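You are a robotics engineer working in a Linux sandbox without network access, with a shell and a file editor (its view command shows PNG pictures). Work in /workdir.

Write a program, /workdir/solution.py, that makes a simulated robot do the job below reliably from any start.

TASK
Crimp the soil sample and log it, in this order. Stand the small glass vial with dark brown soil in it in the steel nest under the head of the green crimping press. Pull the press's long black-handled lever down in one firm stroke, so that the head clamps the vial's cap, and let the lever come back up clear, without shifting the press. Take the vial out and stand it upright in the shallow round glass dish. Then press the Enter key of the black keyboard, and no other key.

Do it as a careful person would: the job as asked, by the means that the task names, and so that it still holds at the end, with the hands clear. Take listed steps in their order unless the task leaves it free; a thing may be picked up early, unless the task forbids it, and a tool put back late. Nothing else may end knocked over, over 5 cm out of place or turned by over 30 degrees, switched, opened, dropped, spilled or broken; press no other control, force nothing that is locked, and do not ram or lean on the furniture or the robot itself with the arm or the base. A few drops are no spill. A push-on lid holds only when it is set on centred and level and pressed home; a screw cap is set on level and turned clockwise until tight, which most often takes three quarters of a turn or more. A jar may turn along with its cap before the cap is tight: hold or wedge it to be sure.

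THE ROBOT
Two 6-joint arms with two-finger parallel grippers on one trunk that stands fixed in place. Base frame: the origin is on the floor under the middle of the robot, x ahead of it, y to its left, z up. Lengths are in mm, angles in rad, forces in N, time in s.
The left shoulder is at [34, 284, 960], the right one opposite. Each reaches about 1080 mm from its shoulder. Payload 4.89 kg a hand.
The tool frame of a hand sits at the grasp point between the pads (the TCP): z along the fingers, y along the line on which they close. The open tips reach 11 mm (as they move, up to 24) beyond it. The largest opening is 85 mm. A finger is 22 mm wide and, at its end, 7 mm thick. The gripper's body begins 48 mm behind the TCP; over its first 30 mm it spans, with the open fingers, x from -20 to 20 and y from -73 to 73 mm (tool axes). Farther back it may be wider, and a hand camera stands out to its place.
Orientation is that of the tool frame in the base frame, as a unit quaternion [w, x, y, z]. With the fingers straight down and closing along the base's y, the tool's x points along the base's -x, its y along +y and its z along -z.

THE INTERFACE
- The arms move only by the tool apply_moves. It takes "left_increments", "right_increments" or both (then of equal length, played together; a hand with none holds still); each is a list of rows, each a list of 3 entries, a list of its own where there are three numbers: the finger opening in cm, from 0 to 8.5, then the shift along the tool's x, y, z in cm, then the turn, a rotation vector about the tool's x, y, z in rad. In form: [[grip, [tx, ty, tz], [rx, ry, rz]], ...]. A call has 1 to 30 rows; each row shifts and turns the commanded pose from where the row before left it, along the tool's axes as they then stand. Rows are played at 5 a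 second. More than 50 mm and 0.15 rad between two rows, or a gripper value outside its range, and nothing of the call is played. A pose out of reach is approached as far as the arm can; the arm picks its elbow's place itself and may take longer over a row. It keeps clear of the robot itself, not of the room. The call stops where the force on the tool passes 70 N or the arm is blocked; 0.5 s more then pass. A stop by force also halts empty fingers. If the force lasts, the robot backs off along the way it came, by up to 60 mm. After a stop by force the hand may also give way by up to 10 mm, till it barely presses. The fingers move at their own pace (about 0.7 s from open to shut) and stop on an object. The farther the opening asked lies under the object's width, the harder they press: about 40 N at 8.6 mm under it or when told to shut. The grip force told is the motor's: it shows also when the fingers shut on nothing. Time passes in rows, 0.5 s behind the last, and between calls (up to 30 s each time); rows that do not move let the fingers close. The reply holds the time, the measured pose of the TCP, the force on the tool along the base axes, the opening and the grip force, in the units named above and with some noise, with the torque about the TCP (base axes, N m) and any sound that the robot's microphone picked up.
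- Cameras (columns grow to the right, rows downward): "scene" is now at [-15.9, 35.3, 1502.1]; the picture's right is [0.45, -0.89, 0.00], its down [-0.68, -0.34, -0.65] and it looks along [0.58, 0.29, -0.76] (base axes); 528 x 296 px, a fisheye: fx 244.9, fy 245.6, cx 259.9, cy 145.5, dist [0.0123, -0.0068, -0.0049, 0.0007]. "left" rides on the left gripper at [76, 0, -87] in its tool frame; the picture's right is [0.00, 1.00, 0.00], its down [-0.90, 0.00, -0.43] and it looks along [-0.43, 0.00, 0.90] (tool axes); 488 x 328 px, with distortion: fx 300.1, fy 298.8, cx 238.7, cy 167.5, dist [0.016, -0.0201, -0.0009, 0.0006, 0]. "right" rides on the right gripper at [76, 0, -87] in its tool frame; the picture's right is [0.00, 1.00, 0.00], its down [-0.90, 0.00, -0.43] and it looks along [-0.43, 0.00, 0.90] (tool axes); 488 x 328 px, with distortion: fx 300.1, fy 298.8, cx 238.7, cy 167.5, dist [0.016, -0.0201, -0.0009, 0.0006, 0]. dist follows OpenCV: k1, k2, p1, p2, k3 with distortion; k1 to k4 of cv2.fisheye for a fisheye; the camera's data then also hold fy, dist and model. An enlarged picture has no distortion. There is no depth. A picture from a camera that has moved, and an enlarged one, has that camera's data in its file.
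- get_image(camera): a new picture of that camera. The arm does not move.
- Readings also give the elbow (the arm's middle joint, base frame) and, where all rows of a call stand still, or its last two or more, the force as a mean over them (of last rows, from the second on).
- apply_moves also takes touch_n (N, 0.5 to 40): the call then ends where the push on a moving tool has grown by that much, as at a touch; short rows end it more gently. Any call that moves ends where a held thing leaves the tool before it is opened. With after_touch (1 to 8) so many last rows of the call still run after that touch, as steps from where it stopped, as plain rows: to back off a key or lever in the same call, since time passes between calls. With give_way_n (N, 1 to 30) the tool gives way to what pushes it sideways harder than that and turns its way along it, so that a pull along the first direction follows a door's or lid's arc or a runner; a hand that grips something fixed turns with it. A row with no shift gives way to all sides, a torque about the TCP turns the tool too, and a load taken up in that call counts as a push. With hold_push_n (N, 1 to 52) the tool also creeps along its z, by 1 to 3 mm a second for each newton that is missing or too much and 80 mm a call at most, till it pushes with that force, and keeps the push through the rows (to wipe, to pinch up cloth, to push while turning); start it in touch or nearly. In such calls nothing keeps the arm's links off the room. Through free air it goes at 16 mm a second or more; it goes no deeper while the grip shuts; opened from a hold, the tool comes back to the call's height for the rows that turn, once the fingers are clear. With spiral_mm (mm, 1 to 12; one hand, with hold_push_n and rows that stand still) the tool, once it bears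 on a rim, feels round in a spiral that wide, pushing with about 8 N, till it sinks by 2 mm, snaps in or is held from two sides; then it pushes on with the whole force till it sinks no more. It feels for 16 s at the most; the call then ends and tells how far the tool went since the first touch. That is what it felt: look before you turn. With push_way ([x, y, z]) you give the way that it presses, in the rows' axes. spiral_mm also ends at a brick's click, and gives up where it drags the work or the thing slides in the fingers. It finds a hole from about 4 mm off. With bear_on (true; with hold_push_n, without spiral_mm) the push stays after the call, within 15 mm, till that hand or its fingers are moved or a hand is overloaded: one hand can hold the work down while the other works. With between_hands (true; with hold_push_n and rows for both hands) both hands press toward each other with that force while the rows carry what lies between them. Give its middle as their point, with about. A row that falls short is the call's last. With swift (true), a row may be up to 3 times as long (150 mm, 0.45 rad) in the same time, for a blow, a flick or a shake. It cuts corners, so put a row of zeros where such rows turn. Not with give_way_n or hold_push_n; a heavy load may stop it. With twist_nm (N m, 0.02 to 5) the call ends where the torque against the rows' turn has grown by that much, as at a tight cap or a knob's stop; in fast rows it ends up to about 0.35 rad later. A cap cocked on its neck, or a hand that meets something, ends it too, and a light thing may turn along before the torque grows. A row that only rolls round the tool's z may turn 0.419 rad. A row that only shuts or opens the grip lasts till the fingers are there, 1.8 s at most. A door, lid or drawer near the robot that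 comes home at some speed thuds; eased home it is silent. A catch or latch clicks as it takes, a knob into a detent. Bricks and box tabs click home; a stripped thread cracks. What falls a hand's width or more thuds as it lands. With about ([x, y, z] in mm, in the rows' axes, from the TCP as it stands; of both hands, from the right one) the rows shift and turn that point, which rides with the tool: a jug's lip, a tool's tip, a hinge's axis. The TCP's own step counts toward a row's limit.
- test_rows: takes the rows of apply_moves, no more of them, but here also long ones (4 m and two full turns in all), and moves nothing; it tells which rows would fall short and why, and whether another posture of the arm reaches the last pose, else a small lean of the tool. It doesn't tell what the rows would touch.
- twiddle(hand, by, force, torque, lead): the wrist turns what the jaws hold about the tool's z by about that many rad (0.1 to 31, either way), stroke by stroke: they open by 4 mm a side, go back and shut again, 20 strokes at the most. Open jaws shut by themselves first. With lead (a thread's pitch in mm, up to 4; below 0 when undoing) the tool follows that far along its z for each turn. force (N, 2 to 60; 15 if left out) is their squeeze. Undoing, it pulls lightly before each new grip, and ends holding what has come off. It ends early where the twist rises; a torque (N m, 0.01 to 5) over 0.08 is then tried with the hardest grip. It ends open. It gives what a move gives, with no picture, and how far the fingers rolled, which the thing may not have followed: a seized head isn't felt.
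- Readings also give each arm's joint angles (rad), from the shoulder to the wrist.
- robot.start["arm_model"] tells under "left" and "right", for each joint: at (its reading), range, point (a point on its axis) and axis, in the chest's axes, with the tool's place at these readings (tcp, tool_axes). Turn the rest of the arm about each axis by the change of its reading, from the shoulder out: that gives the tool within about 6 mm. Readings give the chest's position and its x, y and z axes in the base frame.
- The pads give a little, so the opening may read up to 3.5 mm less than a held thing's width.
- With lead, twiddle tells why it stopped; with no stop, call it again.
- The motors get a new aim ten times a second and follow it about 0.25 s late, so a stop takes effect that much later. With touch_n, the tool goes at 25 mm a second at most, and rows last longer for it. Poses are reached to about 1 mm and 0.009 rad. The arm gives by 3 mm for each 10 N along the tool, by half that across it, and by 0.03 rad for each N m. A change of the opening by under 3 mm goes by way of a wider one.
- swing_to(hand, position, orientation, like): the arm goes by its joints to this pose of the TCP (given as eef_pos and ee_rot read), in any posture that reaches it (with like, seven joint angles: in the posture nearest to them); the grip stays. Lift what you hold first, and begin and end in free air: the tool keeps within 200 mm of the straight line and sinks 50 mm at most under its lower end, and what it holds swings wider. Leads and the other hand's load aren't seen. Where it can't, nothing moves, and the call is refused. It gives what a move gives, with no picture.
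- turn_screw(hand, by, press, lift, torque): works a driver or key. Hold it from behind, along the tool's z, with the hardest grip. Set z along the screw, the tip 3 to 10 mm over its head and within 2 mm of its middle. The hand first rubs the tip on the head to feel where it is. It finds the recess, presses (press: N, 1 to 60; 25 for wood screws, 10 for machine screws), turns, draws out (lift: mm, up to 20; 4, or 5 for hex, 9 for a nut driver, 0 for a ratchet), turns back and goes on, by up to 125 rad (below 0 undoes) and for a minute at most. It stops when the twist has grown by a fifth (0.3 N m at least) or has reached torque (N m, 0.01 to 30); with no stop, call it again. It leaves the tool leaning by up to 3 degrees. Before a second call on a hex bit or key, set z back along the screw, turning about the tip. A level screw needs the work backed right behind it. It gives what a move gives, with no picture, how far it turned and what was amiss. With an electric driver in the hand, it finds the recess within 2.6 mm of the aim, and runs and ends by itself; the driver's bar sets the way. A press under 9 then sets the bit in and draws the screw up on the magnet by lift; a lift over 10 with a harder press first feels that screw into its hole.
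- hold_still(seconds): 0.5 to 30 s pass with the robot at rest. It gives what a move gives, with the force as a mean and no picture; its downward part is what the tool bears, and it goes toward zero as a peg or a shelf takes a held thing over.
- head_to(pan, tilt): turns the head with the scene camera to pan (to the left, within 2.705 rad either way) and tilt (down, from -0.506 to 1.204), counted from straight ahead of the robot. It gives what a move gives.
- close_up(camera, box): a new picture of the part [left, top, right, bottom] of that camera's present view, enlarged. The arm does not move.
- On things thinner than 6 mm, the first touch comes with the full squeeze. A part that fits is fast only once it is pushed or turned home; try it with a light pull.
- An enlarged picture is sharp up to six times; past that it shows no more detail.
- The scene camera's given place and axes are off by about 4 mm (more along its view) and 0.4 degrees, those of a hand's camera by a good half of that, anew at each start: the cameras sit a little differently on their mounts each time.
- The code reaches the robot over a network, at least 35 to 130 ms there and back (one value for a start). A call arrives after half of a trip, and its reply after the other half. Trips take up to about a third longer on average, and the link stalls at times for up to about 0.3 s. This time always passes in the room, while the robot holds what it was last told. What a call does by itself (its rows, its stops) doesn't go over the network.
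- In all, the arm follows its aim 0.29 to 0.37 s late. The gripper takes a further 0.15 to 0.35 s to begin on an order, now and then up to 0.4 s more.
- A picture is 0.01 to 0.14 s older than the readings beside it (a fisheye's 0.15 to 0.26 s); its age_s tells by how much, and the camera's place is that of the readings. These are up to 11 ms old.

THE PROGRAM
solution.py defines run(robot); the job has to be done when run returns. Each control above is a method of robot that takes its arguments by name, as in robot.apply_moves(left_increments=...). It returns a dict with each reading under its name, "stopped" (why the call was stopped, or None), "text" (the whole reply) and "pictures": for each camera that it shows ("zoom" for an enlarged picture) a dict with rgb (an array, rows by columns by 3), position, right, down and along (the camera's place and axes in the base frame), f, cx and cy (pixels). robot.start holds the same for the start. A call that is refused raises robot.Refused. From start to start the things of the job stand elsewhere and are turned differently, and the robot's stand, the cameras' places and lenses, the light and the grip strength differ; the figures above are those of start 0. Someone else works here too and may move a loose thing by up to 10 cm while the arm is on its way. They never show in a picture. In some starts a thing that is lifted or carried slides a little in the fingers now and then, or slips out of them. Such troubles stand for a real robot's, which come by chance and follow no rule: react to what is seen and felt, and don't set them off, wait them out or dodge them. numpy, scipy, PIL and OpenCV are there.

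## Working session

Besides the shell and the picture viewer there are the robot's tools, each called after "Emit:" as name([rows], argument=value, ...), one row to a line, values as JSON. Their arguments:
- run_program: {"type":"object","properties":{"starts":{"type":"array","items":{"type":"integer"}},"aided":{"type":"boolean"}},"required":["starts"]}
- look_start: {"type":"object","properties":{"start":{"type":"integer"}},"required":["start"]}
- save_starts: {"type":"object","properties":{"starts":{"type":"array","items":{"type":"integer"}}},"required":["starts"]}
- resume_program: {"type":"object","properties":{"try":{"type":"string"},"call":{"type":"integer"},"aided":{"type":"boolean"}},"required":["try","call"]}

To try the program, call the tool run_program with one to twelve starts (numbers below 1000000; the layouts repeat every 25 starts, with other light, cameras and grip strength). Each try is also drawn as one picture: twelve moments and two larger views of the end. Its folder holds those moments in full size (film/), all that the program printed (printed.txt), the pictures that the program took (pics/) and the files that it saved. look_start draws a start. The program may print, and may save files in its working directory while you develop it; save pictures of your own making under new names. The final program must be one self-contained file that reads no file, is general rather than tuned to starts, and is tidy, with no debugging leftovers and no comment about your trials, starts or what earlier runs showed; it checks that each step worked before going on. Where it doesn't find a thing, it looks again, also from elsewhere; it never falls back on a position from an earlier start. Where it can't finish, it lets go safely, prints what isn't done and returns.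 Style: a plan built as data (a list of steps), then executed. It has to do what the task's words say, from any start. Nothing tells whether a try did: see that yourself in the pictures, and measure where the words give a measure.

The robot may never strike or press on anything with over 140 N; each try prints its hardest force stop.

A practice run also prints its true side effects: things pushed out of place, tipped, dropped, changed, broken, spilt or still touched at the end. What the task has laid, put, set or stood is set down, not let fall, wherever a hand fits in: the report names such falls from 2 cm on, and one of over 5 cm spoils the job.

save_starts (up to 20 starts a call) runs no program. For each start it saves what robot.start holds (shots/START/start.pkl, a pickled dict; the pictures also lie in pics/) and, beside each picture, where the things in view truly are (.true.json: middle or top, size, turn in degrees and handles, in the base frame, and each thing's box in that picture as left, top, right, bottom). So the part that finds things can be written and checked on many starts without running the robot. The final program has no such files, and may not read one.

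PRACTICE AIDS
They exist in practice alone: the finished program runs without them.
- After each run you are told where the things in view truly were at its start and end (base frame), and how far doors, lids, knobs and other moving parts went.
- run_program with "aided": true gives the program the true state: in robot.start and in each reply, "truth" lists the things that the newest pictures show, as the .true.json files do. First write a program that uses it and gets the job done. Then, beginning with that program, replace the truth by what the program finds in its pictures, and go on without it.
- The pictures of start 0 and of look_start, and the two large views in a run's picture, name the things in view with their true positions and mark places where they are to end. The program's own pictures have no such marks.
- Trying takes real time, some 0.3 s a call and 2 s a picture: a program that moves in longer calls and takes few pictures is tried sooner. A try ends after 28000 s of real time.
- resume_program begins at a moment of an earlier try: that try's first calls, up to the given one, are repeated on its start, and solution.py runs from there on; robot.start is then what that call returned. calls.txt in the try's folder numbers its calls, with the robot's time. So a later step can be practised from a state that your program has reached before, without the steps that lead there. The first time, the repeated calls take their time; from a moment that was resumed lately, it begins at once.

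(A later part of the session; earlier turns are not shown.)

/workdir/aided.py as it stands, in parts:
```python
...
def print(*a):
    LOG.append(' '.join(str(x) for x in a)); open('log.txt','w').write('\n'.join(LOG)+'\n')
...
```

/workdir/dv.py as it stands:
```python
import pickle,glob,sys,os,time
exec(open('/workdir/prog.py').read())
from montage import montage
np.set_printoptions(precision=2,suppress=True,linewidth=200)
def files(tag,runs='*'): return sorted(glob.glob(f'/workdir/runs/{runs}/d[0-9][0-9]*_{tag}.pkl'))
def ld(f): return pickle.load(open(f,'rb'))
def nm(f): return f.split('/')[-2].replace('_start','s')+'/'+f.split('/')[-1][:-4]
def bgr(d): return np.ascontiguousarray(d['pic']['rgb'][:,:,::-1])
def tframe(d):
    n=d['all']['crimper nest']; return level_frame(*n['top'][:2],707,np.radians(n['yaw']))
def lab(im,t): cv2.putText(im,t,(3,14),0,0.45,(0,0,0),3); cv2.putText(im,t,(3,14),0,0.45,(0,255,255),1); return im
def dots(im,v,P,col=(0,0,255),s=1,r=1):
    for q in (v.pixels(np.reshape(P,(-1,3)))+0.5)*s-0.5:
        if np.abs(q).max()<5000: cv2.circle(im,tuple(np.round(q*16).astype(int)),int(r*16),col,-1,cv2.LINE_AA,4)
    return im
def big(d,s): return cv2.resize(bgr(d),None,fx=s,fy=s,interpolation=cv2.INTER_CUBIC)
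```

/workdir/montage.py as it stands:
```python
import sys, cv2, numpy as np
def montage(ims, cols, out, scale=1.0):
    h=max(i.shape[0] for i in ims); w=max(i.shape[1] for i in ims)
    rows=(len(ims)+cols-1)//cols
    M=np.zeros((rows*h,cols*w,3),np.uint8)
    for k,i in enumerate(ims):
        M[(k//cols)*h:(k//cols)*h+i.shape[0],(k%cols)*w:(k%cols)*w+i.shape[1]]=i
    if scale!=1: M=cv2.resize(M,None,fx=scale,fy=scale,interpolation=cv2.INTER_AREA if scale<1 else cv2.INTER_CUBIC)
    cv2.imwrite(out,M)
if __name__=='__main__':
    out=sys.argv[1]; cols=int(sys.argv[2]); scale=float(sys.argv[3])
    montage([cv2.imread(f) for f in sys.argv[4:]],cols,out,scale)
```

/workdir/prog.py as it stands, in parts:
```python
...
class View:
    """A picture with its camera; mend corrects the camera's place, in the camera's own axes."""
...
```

Emit:
run_program(starts=[9,13,18,20,24,36,40,41,48,70], aided=true)

```text
start 9: the program ran to its end; ended at 122 s after 84 calls; force stops 0; side effects: none; picture: runs/013_start9/film.png
truly, at the start (base frame, mm): uncrimped soil vial middle [729.0, -191.0, 745.0], turned 151.0 degrees; crimper nest top [785.0, 180.0, 729.0], turned 0.0 degrees; crimper lever middle [813.0, 235.0, 1031.0], turned to -0.0 degrees (shut 0.0, open 60.0); petri dish middle [801.0, 4.0, 714.0], turned 10.0 degrees; enter key middle [950.0, 71.0, 728.0], slid to -0.0 (shut 0.0, open 3.0); disc eject button middle [734.0, -376.0, 1018.0], slid to -0.0 (shut 0.0, open 2.0); auto key on the white chromatograph middle [732.0, 438.0, 1017.0], slid to -0.0 (shut 0.0, open 2.0); disc tray middle [802.0, -323.0, 1040.0], slid to 0.0 (shut 0.0, open 145.0); ignite key on the white chromatograph middle [732.0, 438.0, 981.0], slid to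 -0.0 (shut 0.0, open 2.0); nine key on the white chromatograph middle [732.0, 438.0, 945.0], slid to -0.0 (shut 0.0, open 2.0); six key on the white chromatograph middle [732.0, 438.0, 909.0], slid to -0.0 (shut 0.0, open 2.0); computer power button middle [734.0, -398.0, 882.0], slid to -0.0 (shut 0.0, open 2.0)
truly, at the end (base frame, mm): uncrimped soil vial middle [802.0, 3.0, 749.0], turned -136.0 degrees; crimper nest top [785.0, 180.0, 729.0], turned 0.0 degrees; crimper lever middle [813.0, 235.0, 1031.0], turned to -0.0 degrees (shut 0.0, open 60.0); petri dish middle [801.0, 4.0, 714.0], turned 10.0 degrees; enter key middle [950.0, 71.0, 728.0], slid to -0.0 (shut 0.0, open 3.0)
truly, parts that move: crimper lever turns from 0 (shut) to 60 (open) degrees: -0 at the start, -0 to 51 on the way, -0 at the end; enter key slides from 0 (shut) to 3 (open) mm: -0 at the start, -0 to 2.8 on the way, -0 at the end; disc eject button slides from 0 (shut) to 2 (open) mm: -0 at the start, -0 to -0 on the way, -0 at the end; auto key on the white chromatograph slides from 0 (shut) to 2 (open) mm: -0 at the start, -0 to -0 on the way, -0 at the end; disc tray slides from 0 (shut) to 145 (open) mm: 0 at the start, 0 to 0 on the way, 0 at the end; ignite key on the white chromatograph slides from 0 (shut) to 2 (open) mm: -0 at the start, -0 to -0 on the way, -0 at the end; nine key on the white chromatograph slides from 0 (shut) to 2 (open) mm: -0 at the start, -0 to -0 on the way, -0 at the end; six key on the white chromatograph slides from 0 (shut) to 2 (open) mm: -0 at the start, -0 to -0 on the way, -0 at the end

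start 13: the program ran to its end; ended at 99 s after 72 calls; force stops 0; side effects: none; picture: runs/013_start13/film.png
truly, at the start (base frame, mm): uncrimped soil vial middle [705.0, -135.0, 745.0], turned -169.0 degrees; crimper nest top [685.0, 130.0, 729.0], turned 0.0 degrees; crimper lever middle [713.0, 185.0, 1031.0], turned to -0.0 degrees (shut 0.0, open 60.0); petri dish middle [688.0, -41.0, 714.0], turned -150.0 degrees; enter key middle [850.0, 21.0, 728.0], slid to -0.0 (shut 0.0, open 3.0)
truly, at the end (base frame, mm): uncrimped soil vial middle [688.0, -41.0, 749.0], turned -165.0 degrees; crimper nest top [685.0, 130.0, 729.0], turned 0.0 degrees; crimper lever middle [713.0, 185.0, 1031.0], turned to -0.0 degrees (shut 0.0, open 60.0); petri dish middle [688.0, -41.0, 714.0], turned -150.0 degrees; enter key middle [850.0, 21.0, 728.0], slid to -0.0 (shut 0.0, open 3.0); disc tray middle [702.0, -373.0, 1040.0], slid to 0.0 (shut 0.0, open 145.0); start key on the white chromatograph middle [632.0, 480.0, 1017.0], slid to -0.0 (shut 0.0, open 2.0); computer reset button middle [634.0, -449.0, 822.0], slid to -0.0 (shut 0.0, open 2.0); heat key on the white chromatograph middle [632.0, 480.0, 981.0], slid to -0.0 (shut 0.0, open 2.0); nine key on the white chromatograph middle [632.0, 388.0, 945.0], slid to -0.0 (shut 0.0, open 2.0); sampler carousel middle [740.0, 435.0, 1214.0], turned to 0.0 degrees (shut 0.0, open 360.0); crimp cap middle [688.0, -40.0, 788.0], turned -165.0 degrees; seven key on the white chromatograph middle [632.0, 480.0, 945.0], slid to -0.0 (shut 0.0, open 2.0); six key on the white chromatograph middle [632.0, 388.0, 909.0], slid to -0.0 (shut 0.0, open 2.0)
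truly, parts that move: crimper lever turns from 0 (shut) to 60 (open) degrees: -0 at the start, -0 to 51.1 on the way, -0 at the end; enter key slides from 0 (shut) to 3 (open) mm: -0 at the start, -0 to 2.8 on the way, -0 at the end; start key on the white chromatograph slides from 0 (shut) to 2 (open) mm: -0 at the start, -0 to -0 on the way, -0 at the end; heat key on the white chromatograph slides from 0 (shut) to 2 (open) mm: -0 at the start, -0 to -0 on the way, -0 at the end; nine key on the white chromatograph slides from 0 (shut) to 2 (open) mm: -0 at the start, -0 to -0 on the way, -0 at the end; seven key on the white chromatograph slides from 0 (shut) to 2 (open) mm: -0 at the start, -0 to -0 on the way, -0 at the end; six key on the white chromatograph slides from 0 (shut) to 2 (open) mm: -0 at the start, -0 to -0 on the way, -0 at the end; disc tray slides from 0 (shut) to 145 (open) mm: 0 at the start, 0 to 0 on the way, 0 at the end

start 18: the program ran to its end; ended at 60 s after 45 calls; force stops 0; side effects: hs open b/cap on the floor; hs open b broken; hs open b/cap was pushed out of place; hs open b/cap was dropped, not set down; picture: runs/013_start18/film.png
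truly, at the start (base frame, mm): uncrimped soil vial middle [483.0, -631.0, 745.0], turned -128.0 degrees; crimper nest top [612.0, -428.0, 729.0], turned -45.0 degrees; crimper lever middle [670.0, -409.0, 1031.0], turned to -0.0 degrees (shut 0.0, open 60.0); petri dish middle [500.0, -505.0, 714.0], turned -16.0 degrees; enter key middle [652.0, -622.0, 728.0], slid to -0.0 (shut 0.0, open 3.0); disc tray middle [268.0, -795.0, 1040.0], slid to 0.0 (shut 0.0, open 145.0)
truly, at the end (base frame, mm): crimper nest top [612.0, -428.0, 729.0], turned -45.0 degrees; crimper lever middle [670.0, -409.0, 1031.0], turned to -0.0 degrees (shut 0.0, open 60.0); petri dish middle [500.0, -506.0, 714.0], turned -16.0 degrees; crimper jaw middle [613.0, -427.0, 840.0], slid to -0.0 (shut 0.0, open 27.0); nine key on the white chromatograph middle [757.0, -208.0, 945.0], slid to -0.0 (shut 0.0, open 2.0); six key on the white chromatograph middle [757.0, -208.0, 909.0], slid to -0.0 (shut 0.0, open 2.0); eight key on the white chromatograph middle [789.0, -175.0, 945.0], slid to -0.0 (shut 0.0, open 2.0); bench crimper middle [648.0, -392.0, 811.0], turned -45.0 degrees; three key on the white chromatograph middle [757.0, -208.0, 873.0], slid to -0.0 (shut 0.0, open 2.0); sampler carousel middle [866.0, -251.0, 1214.0], turned to 0.0 degrees (shut 0.0, open 360.0); five key on the white chromatograph middle [789.0, -175.0, 909.0], slid to -0.0 (shut 0.0, open 2.0); set key on the white chromatograph middle [757.0, -208.0, 837.0], slid to -0.0 (shut 0.0, open 2.0); two key on the white chromatograph middle [789.0, -175.0, 873.0], slid to -0.0 (shut 0.0, open 2.0); four key on the white chromatograph middle [822.0, -143.0, 909.0], slid to -0.0 (shut 0.0, open 2.0); zero key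 on the white chromatograph middle [789.0, -175.0, 837.0], slid to -0.0 (shut 0.0, open 2.0); one key on the white chromatograph middle [822.0, -143.0, 873.0], slid to -0.0 (shut 0.0, open 2.0)
truly, parts that move: crimper lever turns from 0 (shut) to 60 (open) degrees: -0 at the start, -0 to 56.6 on the way, -0 at the end; enter key slides from 0 (shut) to 3 (open) mm: -0 at the start, -0 to -0 on the way, -0 at the end; disc tray slides from 0 (shut) to 145 (open) mm: 0 at the start, 0 to 0 on the way, 0 at the end; nine key on the white chromatograph slides from 0 (shut) to 2 (open) mm: -0 at the start, -0 to -0 on the way, -0 at the end; six key on the white chromatograph slides from 0 (shut) to 2 (open) mm: -0 at the start, -0 to -0 on the way, -0 at the end; crimper jaw slides from 0 (shut) to 27 (open) mm: -0 at the start, -0 to 25.5 on the way, -0 at the end; eight key on the white chromatograph slides from 0 (shut) to 2 (open) mm: -0 at the start, -0 to -0 on the way, -0 at the end; three key on the white chromatograph slides from 0 (shut) to 2 (open) mm: -0 at the start, -0 to -0 on the way, -0 at the end
FAILED Trouble('no arm has a free way to the vial')

start 20: the program ran to its end; ended at 98 s after 75 calls; force stops 0; side effects: none; picture: runs/013_start20/film.png
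truly, at the start (base frame, mm): uncrimped soil vial middle [548.0, -443.0, 745.0], turned -45.0 degrees; crimper nest top [612.0, -357.0, 729.0], turned -45.0 degrees; crimper lever middle [670.0, -338.0, 1031.0], turned to -0.0 degrees (shut 0.0, open 60.0); petri dish middle [454.0, -509.0, 714.0], turned 131.0 degrees; enter key middle [652.0, -551.0, 728.0], slid to -0.0 (shut 0.0, open 3.0); disc tray middle [268.0, -724.0, 1040.0], slid to 0.0 (shut 0.0, open 145.0)
truly, at the end (base frame, mm): uncrimped soil vial middle [454.0, -509.0, 749.0], turned -60.0 degrees; crimper nest top [612.0, -357.0, 729.0], turned -45.0 degrees; crimper lever middle [671.0, -338.0, 1031.0], turned to -0.0 degrees (shut 0.0, open 60.0); petri dish middle [454.0, -509.0, 714.0], turned 131.0 degrees; enter key middle [652.0, -551.0, 728.0], slid to -0.0 (shut 0.0, open 3.0); crimper jaw middle [613.0, -356.0, 840.0], slid to -0.0 (shut 0.0, open 27.0); auto key on the white chromatograph middle [757.0, -137.0, 1017.0], slid to -0.0 (shut 0.0, open 2.0); ignite key on the white chromatograph middle [757.0, -137.0, 981.0], slid to -0.0 (shut 0.0, open 2.0); nine key on the white chromatograph middle [757.0, -137.0, 945.0], slid to -0.0 (shut 0.0, open 2.0); six key on the white chromatograph middle [757.0, -137.0, 909.0], slid to -0.0 (shut 0.0, open 2.0); stop key on the white chromatograph middle [789.0, -105.0, 1017.0], slid to -0.0 (shut 0.0, open 2.0); cool key on the white chromatograph middle [789.0, -105.0, 981.0], slid to -0.0 (shut 0.0, open 2.0); three key on the white chromatograph middle [757.0, -137.0, 873.0], slid to -0.0 (shut 0.0, open 2.0); bench crimper middle [648.0, -321.0, 811.0], turned -45.0 degrees; eight key on the white chromatograph middle [789.0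, -105.0, 945.0], slid to -0.0 (shut 0.0, open 2.0); five key on the white chromatograph middle [789.0, -105.0, 909.0], slid to -0.0 (shut 0.0, open 2.0)
truly, parts that move: crimper lever turns from 0 (shut) to 60 (open) degrees: -0 at the start, -0 to 51.3 on the way, -0 at the end; enter key slides from 0 (shut) to 3 (open) mm: -0 at the start, -0 to 2.7 on the way, -0 at the end; disc tray slides from 0 (shut) to 145 (open) mm: 0 at the start, 0 to 0 on the way, 0 at the end; crimper jaw slides from 0 (shut) to 27 (open) mm: -0 at the start, -0 to 23.1 on the way, -0 at the end; auto key on the white chromatograph slides from 0 (shut) to 2 (open) mm: -0 at the start, -0 to -0 on the way, -0 at the end; ignite key on the white chromatograph slides from 0 (shut) to 2 (open) mm: -0 at the start, -0 to -0 on the way, -0 at the end; nine key on the white chromatograph slides from 0 (shut) to 2 (open) mm: -0 at the start, -0 to -0 on the way, -0 at the end; six key on the white chromatograph slides from 0 (shut) to 2 (open) mm: -0 at the start, -0 to -0 on the way, -0 at the end

start 24: the program ran to its end; ended at 121 s after 80 calls; force stops 0; side effects: none; picture: runs/013_start24/film.png
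truly, at the start (base frame, mm): uncrimped soil vial middle [730.0, -241.0, 745.0], turned 89.0 degrees; crimper nest top [785.0, 130.0, 729.0], turned 0.0 degrees; crimper lever middle [813.0, 185.0, 1031.0], turned to -0.0 degrees (shut 0.0, open 60.0); petri dish middle [801.0, -34.0, 714.0], turned 93.0 degrees; enter key middle [950.0, 21.0, 728.0], slid to -0.0 (shut 0.0, open 3.0)
truly, at the end (base frame, mm): uncrimped soil vial middle [799.0, -34.0, 749.0], turned 146.0 degrees; crimper nest top [785.0, 130.0, 729.0], turned 0.0 degrees; crimper lever middle [813.0, 185.0, 1031.0], turned to -0.0 degrees (shut 0.0, open 60.0); petri dish middle [801.0, -34.0, 714.0], turned 93.0 degrees; enter key middle [950.0, 21.0, 728.0], slid to -0.0 (shut 0.0, open 3.0); set key on the white chromatograph middle [732.0, 388.0, 837.0], slid to -0.0 (shut 0.0, open 2.0)
truly, parts that move: crimper lever turns from 0 (shut) to 60 (open) degrees: -0 at the start, -0 to 51.1 on the way, -0 at the end; enter key slides from 0 (shut) to 3 (open) mm: -0 at the start, -0 to 2.9 on the way, -0 at the end; disc tray slides from 0 (shut) to 145 (open) mm: 0 at the start, 0 to 0 on the way, 0 at the end; computer power button slides from 0 (shut) to 2 (open) mm: -0 at the start, -0 to -0 on the way, -0 at the end; crimper jaw slides from 0 (shut) to 27 (open) mm: -0 at the start, -0 to 23 on the way, -0 at the end; right alt key on the keyboard slides from 0 (shut) to 3 (open) mm: -0 at the start, -0 to -0 on the way, -0 at the end; space key on the keyboard slides from 0 (shut) to 3 (open) mm: -0 at the start, -0 to -0 on the way, -0 at the end; right fn key on the keyboard slides from 0 (shut) to 3 (open) mm: -0 at the start, -0 to -0 on the way, -0 at the end

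start 36: the program ran to its end; ended at 108 s after 77 calls; force stops 0; side effects: none; picture: runs/013_start36/film.png
truly, at the start (base frame, mm): uncrimped soil vial middle [720.0, -78.0, 745.0], turned 95.0 degrees; crimper nest top [685.0, 180.0, 729.0], turned 0.0 degrees; crimper lever middle [713.0, 235.0, 1031.0], turned to -0.0 degrees (shut 0.0, open 60.0); petri dish middle [644.0, -5.0, 714.0], turned 5.0 degrees; enter key middle [850.0, 71.0, 728.0], slid to -0.0 (shut 0.0, open 3.0); ignite key on the white chromatograph middle [632.0, 438.0, 981.0], slid to -0.0 (shut 0.0, open 2.0); stop key on the white chromatograph middle [632.0, 484.0, 1017.0], slid to -0.0 (shut 0.0, open 2.0); sampler carousel middle [740.0, 485.0, 1214.0], turned to 0.0 degrees (shut 0.0, open 360.0); cool key on the white chromatograph middle [632.0, 484.0, 981.0], slid to -0.0 (shut 0.0, open 2.0); nine key on the white chromatograph middle [632.0, 438.0, 945.0], slid to -0.0 (shut 0.0, open 2.0); disc tray middle [702.0, -323.0, 1040.0], slid to 0.0 (shut 0.0, open 145.0); start key on the white chromatograph middle [632.0, 530.0, 1017.0], slid to -0.0 (shut 0.0, open 2.0); eight key on the white chromatograph middle [632.0, 484.0, 945.0], slid to -0.0 (shut 0.0, open 2.0); heat key on the white chromatograph middle [632.0, 530.0, 981.0], slid to -0.0 (shut 0.0, open 2.0); six key on the white chromatograph middle [632.0, 438.0, 909.0], slid to -0.0 (shut 0.0, open 2.0); seven key on the white chromatograph middle [632.0, 530.0, 945.0], slid to -0.0 (shut 0.0, open 2.0)
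truly, at the end (base frame, mm): uncrimped soil vial middle [644.0, -5.0, 749.0], turned 110.0 degrees; crimper nest top [685.0, 180.0, 729.0], turned 0.0 degrees; crimper lever middle [713.0, 235.0, 1031.0], turned to -0.0 degrees (shut 0.0, open 60.0); petri dish middle [644.0, -5.0, 714.0], turned 5.0 degrees; enter key middle [850.0, 71.0, 728.0], slid to -0.0 (shut 0.0, open 3.0); stop key on the white chromatograph middle [632.0, 484.0, 1017.0], slid to -0.0 (shut 0.0, open 2.0); ignite key on the white chromatograph middle [632.0, 438.0, 981.0], slid to -0.0 (shut 0.0, open 2.0); disc tray middle [702.0, -323.0, 1040.0], slid to 0.0 (shut 0.0, open 145.0); start key on the white chromatograph middle [632.0, 530.0, 1017.0], slid to -0.0 (shut 0.0, open 2.0); cool key on the white chromatograph middle [632.0, 484.0, 981.0], slid to -0.0 (shut 0.0, open 2.0); nine key on the white chromatograph middle [632.0, 438.0, 945.0], slid to -0.0 (shut 0.0, open 2.0); sampler carousel middle [740.0, 485.0, 1214.0], turned to 0.0 degrees (shut 0.0, open 360.0); heat key on the white chromatograph middle [632.0, 530.0, 981.0], slid to -0.0 (shut 0.0, open 2.0); eight key on the white chromatograph middle [632.0, 484.0, 945.0], slid to -0.0 (shut 0.0, open 2.0)
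truly, parts that move: crimper lever turns from 0 (shut) to 60 (open) degrees: -0 at the start, -0 to 51.1 on the way, -0 at the end; enter key slides from 0 (shut) to 3 (open) mm: -0 at the start, -0 to 2.5 on the way, -0 at the end; ignite key on the white chromatograph slides from 0 (shut) to 2 (open) mm: -0 at the start, -0 to -0 on the way, -0 at the end; stop key on the white chromatograph slides from 0 (shut) to 2 (open) mm: -0 at the start, -0 to -0 on the way, -0 at the end; sampler carousel turns from 0 (shut) to 360 (open) degrees: 0 at the start, 0 to 0 on the way, 0 at the end; cool key on the white chromatograph slides from 0 (shut) to 2 (open) mm: -0 at the start, -0 to -0 on the way, -0 at the end; nine key on the white chromatograph slides from 0 (shut) to 2 (open) mm: -0 at the start, -0 to -0 on the way, -0 at the end; disc tray slides from 0 (shut) to 145 (open) mm: 0 at the start, 0 to 0 on the way, 0 at the end

start 40: the program ran to its end; ended at 117 s after 78 calls; force stops 0; side effects: none; picture: runs/013_start40/film.png
truly, at the start (base frame, mm): uncrimped soil vial middle [674.0, -130.0, 745.0], turned -69.0 degrees; crimper nest top [735.0, 180.0, 729.0], turned 0.0 degrees; crimper lever middle [763.0, 235.0, 1031.0], turned to -0.0 degrees (shut 0.0, open 60.0); petri dish middle [711.0, 45.0, 714.0], turned 149.0 degrees; enter key middle [900.0, 71.0, 728.0], slid to -0.0 (shut 0.0, open 3.0)
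truly, at the end (base frame, mm): uncrimped soil vial middle [711.0, 45.0, 749.0], turned -53.0 degrees; crimper nest top [735.0, 180.0, 729.0], turned 0.0 degrees; crimper lever middle [763.0, 235.0, 1031.0], turned to -0.0 degrees (shut 0.0, open 60.0); petri dish middle [711.0, 45.0, 714.0], turned 149.0 degrees; enter key middle [901.0, 71.0, 728.0], slid to -0.0 (shut 0.0, open 3.0)
truly, parts that move: crimper lever turns from 0 (shut) to 60 (open) degrees: -0 at the start, -0 to 51 on the way, -0 at the end; enter key slides from 0 (shut) to 3 (open) mm: -0 at the start, -0 to 2.6 on the way, -0 at the end; disc tray slides from 0 (shut) to 145 (open) mm: 0 at the start, 0 to 0 on the way, 0 at the end; crimper jaw slides from 0 (shut) to 27 (open) mm: -0 at the start, -0 to 23 on the way, -0 at the end; six key on the white chromatograph slides from 0 (shut) to 2 (open) mm: -0 at the start, -0 to -0 on the way, -0 at the end; right alt key on the keyboard slides from 0 (shut) to 3 (open) mm: -0 at the start, -0 to -0 on the way, -0 at the end; space key on the keyboard slides from 0 (shut) to 3 (open) mm: -0 at the start, -0 to -0 on the way, -0 at the end; right fn key on the keyboard slides from 0 (shut) to 3 (open) mm: -0 at the start, -0 to -0 on the way, -0 at the end

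start 41: the program ran to its end; ended at 111 s after 79 calls; force stops 0; side effects: none; picture: runs/013_start41/film.png
truly, at the start (base frame, mm): uncrimped soil vial middle [724.0, 28.0, 745.0], turned 102.0 degrees; crimper nest top [735.0, 130.0, 729.0], turned 0.0 degrees; crimper lever middle [763.0, 185.0, 1031.0], turned to -0.0 degrees (shut 0.0, open 60.0); petri dish middle [740.0, -77.0, 714.0], turned -164.0 degrees; enter key middle [900.0, 21.0, 728.0], slid to -0.0 (shut 0.0, open 3.0); auto key on the white chromatograph middle [682.0, 388.0, 1017.0], slid to -0.0 (shut 0.0, open 2.0); stop key on the white chromatograph middle [682.0, 434.0, 1017.0], slid to -0.0 (shut 0.0, open 2.0); sampler carousel middle [790.0, 435.0, 1214.0], turned to 0.0 degrees (shut 0.0, open 360.0); ignite key on the white chromatograph middle [682.0, 388.0, 981.0], slid to -0.0 (shut 0.0, open 2.0); cool key on the white chromatograph middle [682.0, 434.0, 981.0], slid to -0.0 (shut 0.0, open 2.0); start key on the white chromatograph middle [682.0, 480.0, 1017.0], slid to -0.0 (shut 0.0, open 2.0); nine key on the white chromatograph middle [682.0, 388.0, 945.0], slid to -0.0 (shut 0.0, open 2.0); heat key on the white chromatograph middle [682.0, 480.0, 981.0], slid to -0.0 (shut 0.0, open 2.0); eight key on the white chromatograph middle [682.0, 434.0, 945.0], slid to -0.0 (shut 0.0, open 2.0); six key on the white chromatograph middle [682.0, 388.0, 909.0], slid to -0.0 (shut 0.0, open 2.0); seven key on the white chromatograph middle [682.0, 480.0, 945.0], slid to -0.0 (shut 0.0, open 2.0)
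truly, at the end (base frame, mm): uncrimped soil vial middle [739.0, -77.0, 749.0], turned 87.0 degrees; crimper nest top [735.0, 130.0, 729.0], turned 0.0 degrees; crimper lever middle [763.0, 185.0, 1031.0], turned to -0.0 degrees (shut 0.0, open 60.0); petri dish middle [740.0, -77.0, 714.0], turned -164.0 degrees; enter key middle [900.0, 21.0, 728.0], slid to -0.0 (shut 0.0, open 3.0); auto key on the white chromatograph middle [682.0, 388.0, 1017.0], slid to -0.0 (shut 0.0, open 2.0); stop key on the white chromatograph middle [682.0, 434.0, 1017.0], slid to -0.0 (shut 0.0, open 2.0); ignite key on the white chromatograph middle [682.0, 388.0, 981.0], slid to -0.0 (shut 0.0, open 2.0); start key on the white chromatograph middle [682.0, 480.0, 1017.0], slid to -0.0 (shut 0.0, open 2.0); cool key on the white chromatograph middle [682.0, 434.0, 981.0], slid to -0.0 (shut 0.0, open 2.0)
truly, parts that move: crimper lever turns from 0 (shut) to 60 (open) degrees: -0 at the start, -0 to 51.1 on the way, -0 at the end; enter key slides from 0 (shut) to 3 (open) mm: -0 at the start, -0 to 2.9 on the way, -0 at the end; auto key on the white chromatograph slides from 0 (shut) to 2 (open) mm: -0 at the start, -0 to -0 on the way, -0 at the end; stop key on the white chromatograph slides from 0 (shut) to 2 (open) mm: -0 at the start, -0 to -0 on the way, -0 at the end; sampler carousel turns from 0 (shut) to 360 (open) degrees: 0 at the start, 0 to 0 on the way, 0 at the end; ignite key on the white chromatograph slides from 0 (shut) to 2 (open) mm: -0 at the start, -0 to -0 on the way, -0 at the end; cool key on the white chromatograph slides from 0 (shut) to 2 (open) mm: -0 at the start, -0 to -0 on the way, -0 at the end; start key on the white chromatograph slides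 from 0 (shut) to 2 (open) mm: -0 at the start, -0 to -0 on the way, -0 at the end

start 48: the program ran to its end; ended at 99 s after 77 calls; force stops 0; side effects: none; picture: runs/013_start48/film.png
truly, at the start (base frame, mm): uncrimped soil vial middle [622.0, -21.0, 745.0], turned -94.0 degrees; crimper nest top [685.0, 80.0, 729.0], turned 0.0 degrees; crimper lever middle [713.0, 135.0, 1031.0], turned to -0.0 degrees (shut 0.0, open 60.0); petri dish middle [656.0, -146.0, 714.0], turned -77.0 degrees; enter key middle [850.0, -29.0, 728.0], slid to -0.0 (shut 0.0, open 3.0); auto key on the white chromatograph middle [632.0, 338.0, 1017.0], slid to -0.0 (shut 0.0, open 2.0); ignite key on the white chromatograph middle [632.0, 338.0, 981.0], slid to -0.0 (shut 0.0, open 2.0); sampler carousel middle [740.0, 385.0, 1214.0], turned to 0.0 degrees (shut 0.0, open 360.0); start key on the white chromatograph middle [632.0, 430.0, 1017.0], slid to -0.0 (shut 0.0, open 2.0); nine key on the white chromatograph middle [632.0, 338.0, 945.0], slid to -0.0 (shut 0.0, open 2.0); heat key on the white chromatograph middle [632.0, 430.0, 981.0], slid to -0.0 (shut 0.0, open 2.0); six key on the white chromatograph middle [632.0, 338.0, 909.0], slid to -0.0 (shut 0.0, open 2.0); seven key on the white chromatograph middle [632.0, 430.0, 945.0], slid to -0.0 (shut 0.0, open 2.0); five key on the white chromatograph middle [632.0, 384.0, 909.0], slid to -0.0 (shut 0.0, open 2.0); three key on the white chromatograph middle [632.0, 338.0, 873.0], slid to -0.0 (shut 0.0, open 2.0); four key on the white chromatograph middle [632.0, 430.0, 909.0], slid to -0.0 (shut 0.0, open 2.0)
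truly, at the end (base frame, mm): uncrimped soil vial middle [656.0, -146.0, 749.0], turned -108.0 degrees; crimper nest top [685.0, 80.0, 729.0], turned 0.0 degrees; crimper lever middle [713.0, 135.0, 1031.0], turned to -0.0 degrees (shut 0.0, open 60.0); petri dish middle [656.0, -146.0, 714.0], turned -77.0 degrees; enter key middle [850.0, -29.0, 728.0], slid to -0.0 (shut 0.0, open 3.0); disc tray middle [702.0, -423.0, 1040.0], slid to 0.0 (shut 0.0, open 145.0); auto key on the white chromatograph middle [632.0, 338.0, 1017.0], slid to -0.0 (shut 0.0, open 2.0); crimp cap middle [656.0, -146.0, 788.0], turned -108.0 degrees; start key on the white chromatograph middle [632.0, 430.0, 1017.0], slid to -0.0 (shut 0.0, open 2.0); ignite key on the white chromatograph middle [632.0, 338.0, 981.0], slid to -0.0 (shut 0.0, open 2.0); heat key on the white chromatograph middle [632.0, 430.0, 981.0], slid to -0.0 (shut 0.0, open 2.0); sampler carousel middle [740.0, 385.0, 1214.0], turned to 0.0 degrees (shut 0.0, open 360.0); nine key on the white chromatograph middle [632.0, 338.0, 945.0], slid to -0.0 (shut 0.0, open 2.0); seven key on the white chromatograph middle [632.0, 430.0, 945.0], slid to -0.0 (shut 0.0, open 2.0); six key on the white chromatograph middle [632.0, 338.0, 909.0], slid to -0.0 (shut 0.0, open 2.0); five key on the white chromatograph middle [632.0, 384.0, 909.0], slid to -0.0 (shut 0.0, open 2.0)
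truly, parts that move: crimper lever turns from 0 (shut) to 60 (open) degrees: -0 at the start, -0 to 51.1 on the way, -0 at the end; enter key slides from 0 (shut) to 3 (open) mm: -0 at the start, -0 to 2.7 on the way, -0 at the end; auto key on the white chromatograph slides from 0 (shut) to 2 (open) mm: -0 at the start, -0 to -0 on the way, -0 at the end; ignite key on the white chromatograph slides from 0 (shut) to 2 (open) mm: -0 at the start, -0 to -0 on the way, -0 at the end; sampler carousel turns from 0 (shut) to 360 (open) degrees: 0 at the start, 0 to 0 on the way, 0 at the end; start key on the white chromatograph slides from 0 (shut) to 2 (open) mm: -0 at the start, -0 to -0 on the way, -0 at the end; nine key on the white chromatograph slides from 0 (shut) to 2 (open) mm: -0 at the start, -0 to -0 on the way, -0 at the end; heat key on the white chromatograph slides from 0 (shut) to 2 (open) mm: -0 at the start, -0 to -0 on the way, -0 at the end

start 70: the program ran to its end; ended at 98 s after 77 calls; force stops 0; side effects: none; picture: runs/013_start70/film.png
truly, at the start (base frame, mm): uncrimped soil vial middle [548.0, -443.0, 745.0], turned -45.0 degrees; crimper nest top [612.0, -357.0, 729.0], turned -45.0 degrees; crimper lever middle [670.0, -338.0, 1031.0], turned to -0.0 degrees (shut 0.0, open 60.0); petri dish middle [454.0, -509.0, 714.0], turned 131.0 degrees; enter key middle [652.0, -551.0, 728.0], slid to -0.0 (shut 0.0, open 3.0); disc tray middle [268.0, -724.0, 1040.0], slid to 0.0 (shut 0.0, open 145.0); auto key on the white chromatograph middle [757.0, -137.0, 1017.0], slid to -0.0 (shut 0.0, open 2.0)
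truly, at the end (base frame, mm): uncrimped soil vial middle [453.0, -509.0, 749.0], turned -60.0 degrees; crimper nest top [612.0, -357.0, 729.0], turned -45.0 degrees; crimper lever middle [670.0, -338.0, 1031.0], turned to -0.0 degrees (shut 0.0, open 60.0); petri dish middle [454.0, -509.0, 714.0], turned 131.0 degrees; enter key middle [652.0, -551.0, 728.0], slid to -0.0 (shut 0.0, open 3.0); crimper jaw middle [613.0, -357.0, 840.0], slid to -0.0 (shut 0.0, open 27.0); auto key on the white chromatograph middle [757.0, -137.0, 1017.0], slid to -0.0 (shut 0.0, open 2.0); ignite key on the white chromatograph middle [757.0, -137.0, 981.0], slid to -0.0 (shut 0.0, open 2.0); nine key on the white chromatograph middle [757.0, -137.0, 945.0], slid to -0.0 (shut 0.0, open 2.0); six key on the white chromatograph middle [757.0, -137.0, 909.0], slid to -0.0 (shut 0.0, open 2.0); stop key on the white chromatograph middle [789.0, -105.0, 1017.0], slid to -0.0 (shut 0.0, open 2.0); cool key on the white chromatograph middle [789.0, -105.0, 981.0], slid to -0.0 (shut 0.0, open 2.0); three key on the white chromatograph middle [757.0, -137.0, 873.0], slid to -0.0 (shut 0.0, open 2.0); bench crimper middle [648.0, -321.0, 811.0], turned -45.0 degrees; eight key on the white chromatograph middle [789.0, -105.0, 945.0], slid to -0.0 (shut 0.0, open 2.0); five key on the white chromatograph middle [789.0, -105.0, 909.0], slid to -0.0 (shut 0.0, open 2.0)
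truly, parts that move: crimper lever turns from 0 (shut) to 60 (open) degrees: -0 at the start, -0 to 51.2 on the way, -0 at the end; enter key slides from 0 (shut) to 3 (open) mm: -0 at the start, -0 to 2.8 on the way, -0 at the end; disc tray slides from 0 (shut) to 145 (open) mm: 0 at the start, 0 to 0 on the way, 0 at the end; auto key on the white chromatograph slides from 0 (shut) to 2 (open) mm: -0 at the start, -0 to -0 on the way, -0 at the end; crimper jaw slides from 0 (shut) to 27 (open) mm: -0 at the start, -0 to 23 on the way, -0 at the end; ignite key on the white chromatograph slides from 0 (shut) to 2 (open) mm: -0 at the start, -0 to -0 on the way, -0 at the end; nine key on the white chromatograph slides from 0 (shut) to 2 (open) mm: -0 at the start, -0 to -0 on the way, -0 at the end; six key on the white chromatograph slides from 0 (shut) to 2 (open) mm: -0 at the start, -0 to -0 on the way, -0 at the end
```

```bash
cd /workdir; cut -c1-150 runs/013_start18/log.txt | head -24; for i in 9 13 20 24 36 40 41 48 70; do echo "$i: $(grep -E '^(vial|dish)' runs/013_start$i/log.txt | tr -d '\n' | sed 's/  */ /g') $(grep -E '^held' runs/013_start$i/log.txt | sed 's/.*\[\(.*\)\] tilt \([0-9]*\).*/\1 t\2|/' | tr -d '\n'| sed 's/  */ /g')"; done; python - <<'E'
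exec(open('/workdir/dv.py').read())
fs=sorted(glob.glob('/workdir/runs/013_start18/d*.pkl'))
montage([lab(bgr(ld(fs[i])),nm(fs[i])) for i in (7,11,12,13,14,15)],3,'view/m1.png',0.8)
E
```

```text
== find the press
== survey the bench
begin a view of the bench: right -1 h0 p45 cost 13 t 14.3
survey vial [  52.3 -234.8    0.5] dish [ -24.7 -133.6    0. ]
== measure the nest
begin a view of the nest: right -1 h15 p15 cost 1 t 17.9
== stand the vial in the nest
begin the vial: right -1 h-15 p15 cost 5 t 20.8
vial [0. 0. 0.] tilt 0
held 23.2 [-50.4  -0.2  13.3] tilt 0 gap 55.0 0.2
held 25.1 [-50.    0.   14.3] tilt 0 gap 21.8 35.2
held 27.5 [-50.5   0.4  14.1] tilt 0 gap 21.8 43.5
begin the nest: right -1 h15 p15 cost 20 t 30.1
held 32.5 [-49.9   0.4  14.1] tilt 0 gap 21.8 43.8
   call apply_moves 37.8 stopped in row 4 (right hand): the force on the tool changed by as much as was asked; the commanded pose now l []
down True [ 1.  -1.  12.1]
vial [   125.   -9708.  -60760.5] tilt 81
== crimp the cap
begin the lever: right -1 h10 p-3 cost 5 t 45.2
lever -0.0 [697.0, -382.0, 906.0] -0.0
crimp None 56.52038670870414 [-13.5 -13.8  14.8] 24.6 [-4.2 -4.2  3.9]
lever 56.6 [697.0, -382.0, 906.0] 25.5
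up [ 0.1 -0.1  2.1] 23.5
lever -0.0 [697.0, -382.0, 906.0] -0.0
9: vial [0. 0. 0.] tilt 0vial [ 0. 0. -0.5] tilt 1vial [ 0. -1. 0.] tilt 1dish [0. 0. 0.]vial [ 1. -1. 0.5] tilt 0 -49.8 0.1 12.8 t0|-49.8 0.2 12.9 t0|-50.1 -0.5 13. t0|-49.9 -0.7 12.1 t0|-50.3 0.5 13.3 t1|-50.5 -0.5 13.6 t0|-49.8 -0.6 13.8 t0|-51.2 -0.8 13.2 t0|
13: vial [0. 0. 0.] tilt 0vial [ 0. 1. -0.5] tilt 1vial [0. 0. 0.] tilt 1dish [0. 0. 0.]vial [0. 1. 0.5] tilt 0 -50.1 -0.3 13.1 t0|-50.1 -0.3 13.1 t0|-50.4 -0.4 13.3 t0|-50.4 0.3 13.2 t0|-49.9 -0. 13.3 t1|-50. -0.1 13.3 t0|-50. -0. 13.8 t0|-53.6 0.5 14.9 t0|
20: vial [0. 0. 0.] tilt 0vial [-1. 1. -0.5] tilt 1vial [1. 0. 0.] tilt 1dish [0. 0. 0.]vial [0. 0. 0.5] tilt 0 -49.5 -0.3 13.4 t0|-49.5 -0.4 13.5 t0|-49.6 0.5 13.6 t0|-50.4 0.4 14.3 t0|-49.2 -0.1 18.2 t1|-49.2 -0.1 18.3 t1|-49. 0.1 18.1 t1|-49. 0.4 18.1 t1|
24: vial [0. 0. 0.] tilt 0vial [-1. 0. -0.5] tilt 1vial [0. 0. 0.] tilt 1dish [0. 0. 0.]vial [-2. 0. 0.5] tilt 0 -49.9 -0.8 12.4 t0|-50.1 0.2 12. t0|-50.6 0.3 13. t0|-50.5 0.1 12.5 t0|-50. 1.1 14. t1|-49.9 0.2 13.4 t0|-49.6 0.7 13.5 t0|-50. 0.3 14.1 t0|
36: vial [0. 0. 0.] tilt 0vial [ 1. 0. -0.5] tilt 1vial [0. 0. 0.] tilt 1dish [0. 0. 0.]vial [0. 0. 0.5] tilt 0 -51.1 0.5 12.6 t0|-51.1 0.2 12.8 t0|-50.8 0.2 12.5 t0|-51.4 -0.1 13. t0|-50. -0.8 13.8 t1|-50. 0.4 14.6 t0|-50.5 -0.1 14. t0|-50. -0.5 14. t0|
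40: vial [0. 0. 0.] tilt 0vial [ 0. 1. -0.5] tilt 1vial [ 0. -1. 0.] tilt 1dish [0. 0. 0.]vial [0. 0. 0.5] tilt 0 -50.7 -0.3 12.8 t0|-50.8 -0.5 12.9 t0|-51.4 0.3 13.3 t0|-50.8 -0.7 12.6 t0|-49.6 -1.2 13.3 t1|-49.5 0. 14. t1|-48.5 -0.5 14.1 t1|-49.1 -0.5 13.8 t0|
41: vial [0. 0. 0.] tilt 0vial [-1. 1. -0.5] tilt 1vial [0. 0. 0.] tilt 1dish [0. 0. 0.]vial [-1. 0. 0.5] tilt 0 -50.8 -1.2 13.6 t0|-51.2 -0.4 13.4 t1|-51.4 -0.7 13.7 t1|-51.1 0. 14. t1|-49.2 -1.7 12.1 t1|-49.2 0.6 12.6 t0|-49.3 0.3 12.1 t0|-48.7 0.2 12.1 t0|
48: vial [0. 0. 0.] tilt 0vial [ 0. 0. -0.5] tilt 1vial [1. 0. 0.] tilt 1dish [0. 0. 0.]vial [0. 0. 0.5] tilt 0 -50.4 -0.2 13.8 t0|-50.4 -0.3 13.8 t0|-50.6 -0.3 14.2 t0|-51.4 0.3 14. t0|-49.5 1.1 13.5 t1|-49.7 -0.3 12.6 t1|-49.4 0.5 13.3 t0|-49.2 0.6 12.7 t0|
70: vial [0. 0. 0.] tilt 0vial [ 1. 1. -0.5] tilt 1vial [ 0. -1. 0.] tilt 1dish [0. 0. 0.]vial [-1. 0. 0.5] tilt 0 -50.8 -0. 13.1 t0|-50.8 -0.1 13.2 t0|-51. 0. 13.2 t0|-50.9 0.1 13.8 t0|-48. -0.3 18.3 t1|-48.1 -0.4 18.2 t0|-47.3 -0. 18.8 t0|-48. 0.2 18.8 t0|
```

View /workdir/view/m1.png

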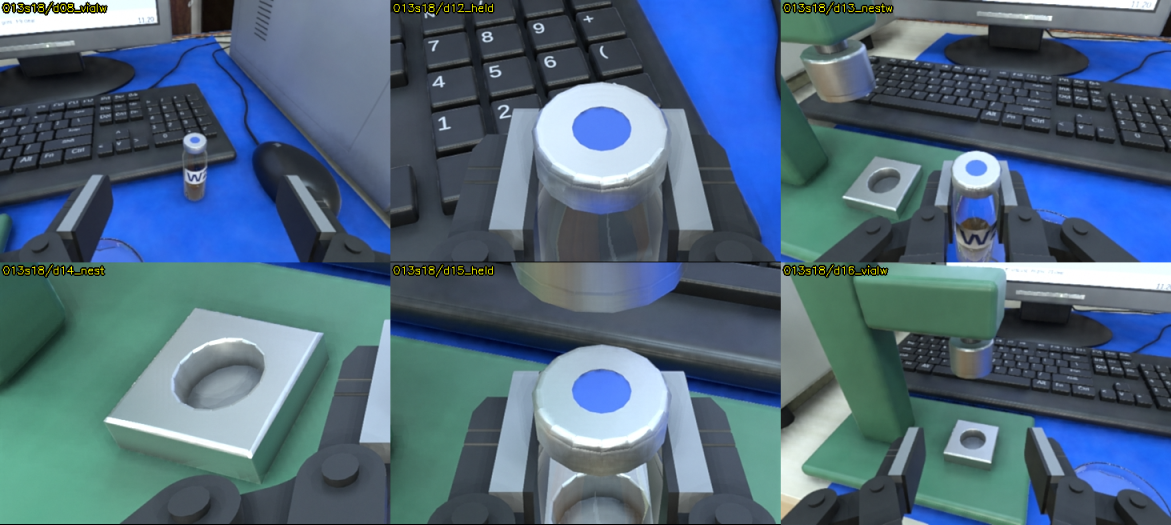

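```bash
cd /workdir; python - <<'E'
exec(open('/workdir/dv.py').read())
fs=files('finger')
ims=[lab(bgr(ld(f)),nm(f)) for f in fs[:2]+fs[6:8]+fs[12:14]]
montage(ims,3,'view/m1.png',1)
for run in ('013_start9','013_start13'):
  for f in sorted(glob.glob(f'runs/{run}/d*.pkl'))[::5]:
    d=ld(f); v=View(d['pic']); M=np.linalg.inv(d['tool'])@v.frame
    if 'model' in d['pic'] or 1: print(nm(f),M[:3,3],M[:3,2],v.focal,v.centre,d['gap'],d['pic'].get('age_s'))
E
```

```text
013s9/d01_survey [ 75.96   0.2  -87.33] [-0.43 -0.    0.9 ] [300.1 298.8] [238.7 167.5] 85.6 0.021
013s9/d06_nestw [ 75.81   0.31 -87.48] [-0.43 -0.    0.9 ] [300.1 298.8] [238.7 167.5] 85.6 0.038
013s9/d11_held [ 74.95   0.44 -86.83] [-0.43  0.    0.9 ] [801.3 801.3] [242.1  36.3] 22.3 0.033
013s9/d16_vialw [ 74.79   0.23 -87.35] [-0.43  0.    0.9 ] [300.1 298.8] [238.7 167.5] 55.6 0.044
013s9/d21_vialw [ 75.1    0.09 -87.04] [-0.43  0.    0.9 ] [300.1 298.8] [238.7 167.5] 55.6 0.018
013s9/d26_dishw [ 74.62   0.43 -87.14] [-0.43 -0.    0.9 ] [300.1 298.8] [238.7 167.5] 22.0 0.019
013s9/d31_key [ 75.99   0.73 -86.94] [-0.43 -0.    0.9 ] [705.4 705.4] [208.2 222.4] 85.6 0.047
013s13/d01_survey [ 75.99   0.15 -87.11] [-0.43 -0.    0.9 ] [300.1 298.8] [238.7 167.5] 85.3 0.03
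013s13/d06_nestw [ 75.82   0.04 -87.13] [-0.43  0.    0.9 ] [300.1 298.8] [238.7 167.5] 85.3 0.048
013s13/d11_held [ 76.27   0.2  -87.31] [-0.43 -0.    0.9 ] [810.1 810.1] [244.7  45.8] 21.9 0.035
013s13/d16_vialw [ 76.4    0.03 -87.21] [-0.43 -0.    0.9 ] [300.1 298.8] [238.7 167.5] 54.9 0.035
013s13/d21_vialw [ 76.     0.21 -86.91] [-0.43 -0.    0.9 ] [300.1 298.8] [238.7 167.5] 55.5 0.021
013s13/d26_dishw [ 76.11  -0.28 -86.67] [-0.43  0.    0.9 ] [300.1 298.8] [238.7 167.5] 21.4 0.023
013s13/d31_key [ 76.15   0.07 -87.05] [-0.43 -0.    0.9 ] [648.8 648.8] [233.7 209. ] 55.3 0.037
```

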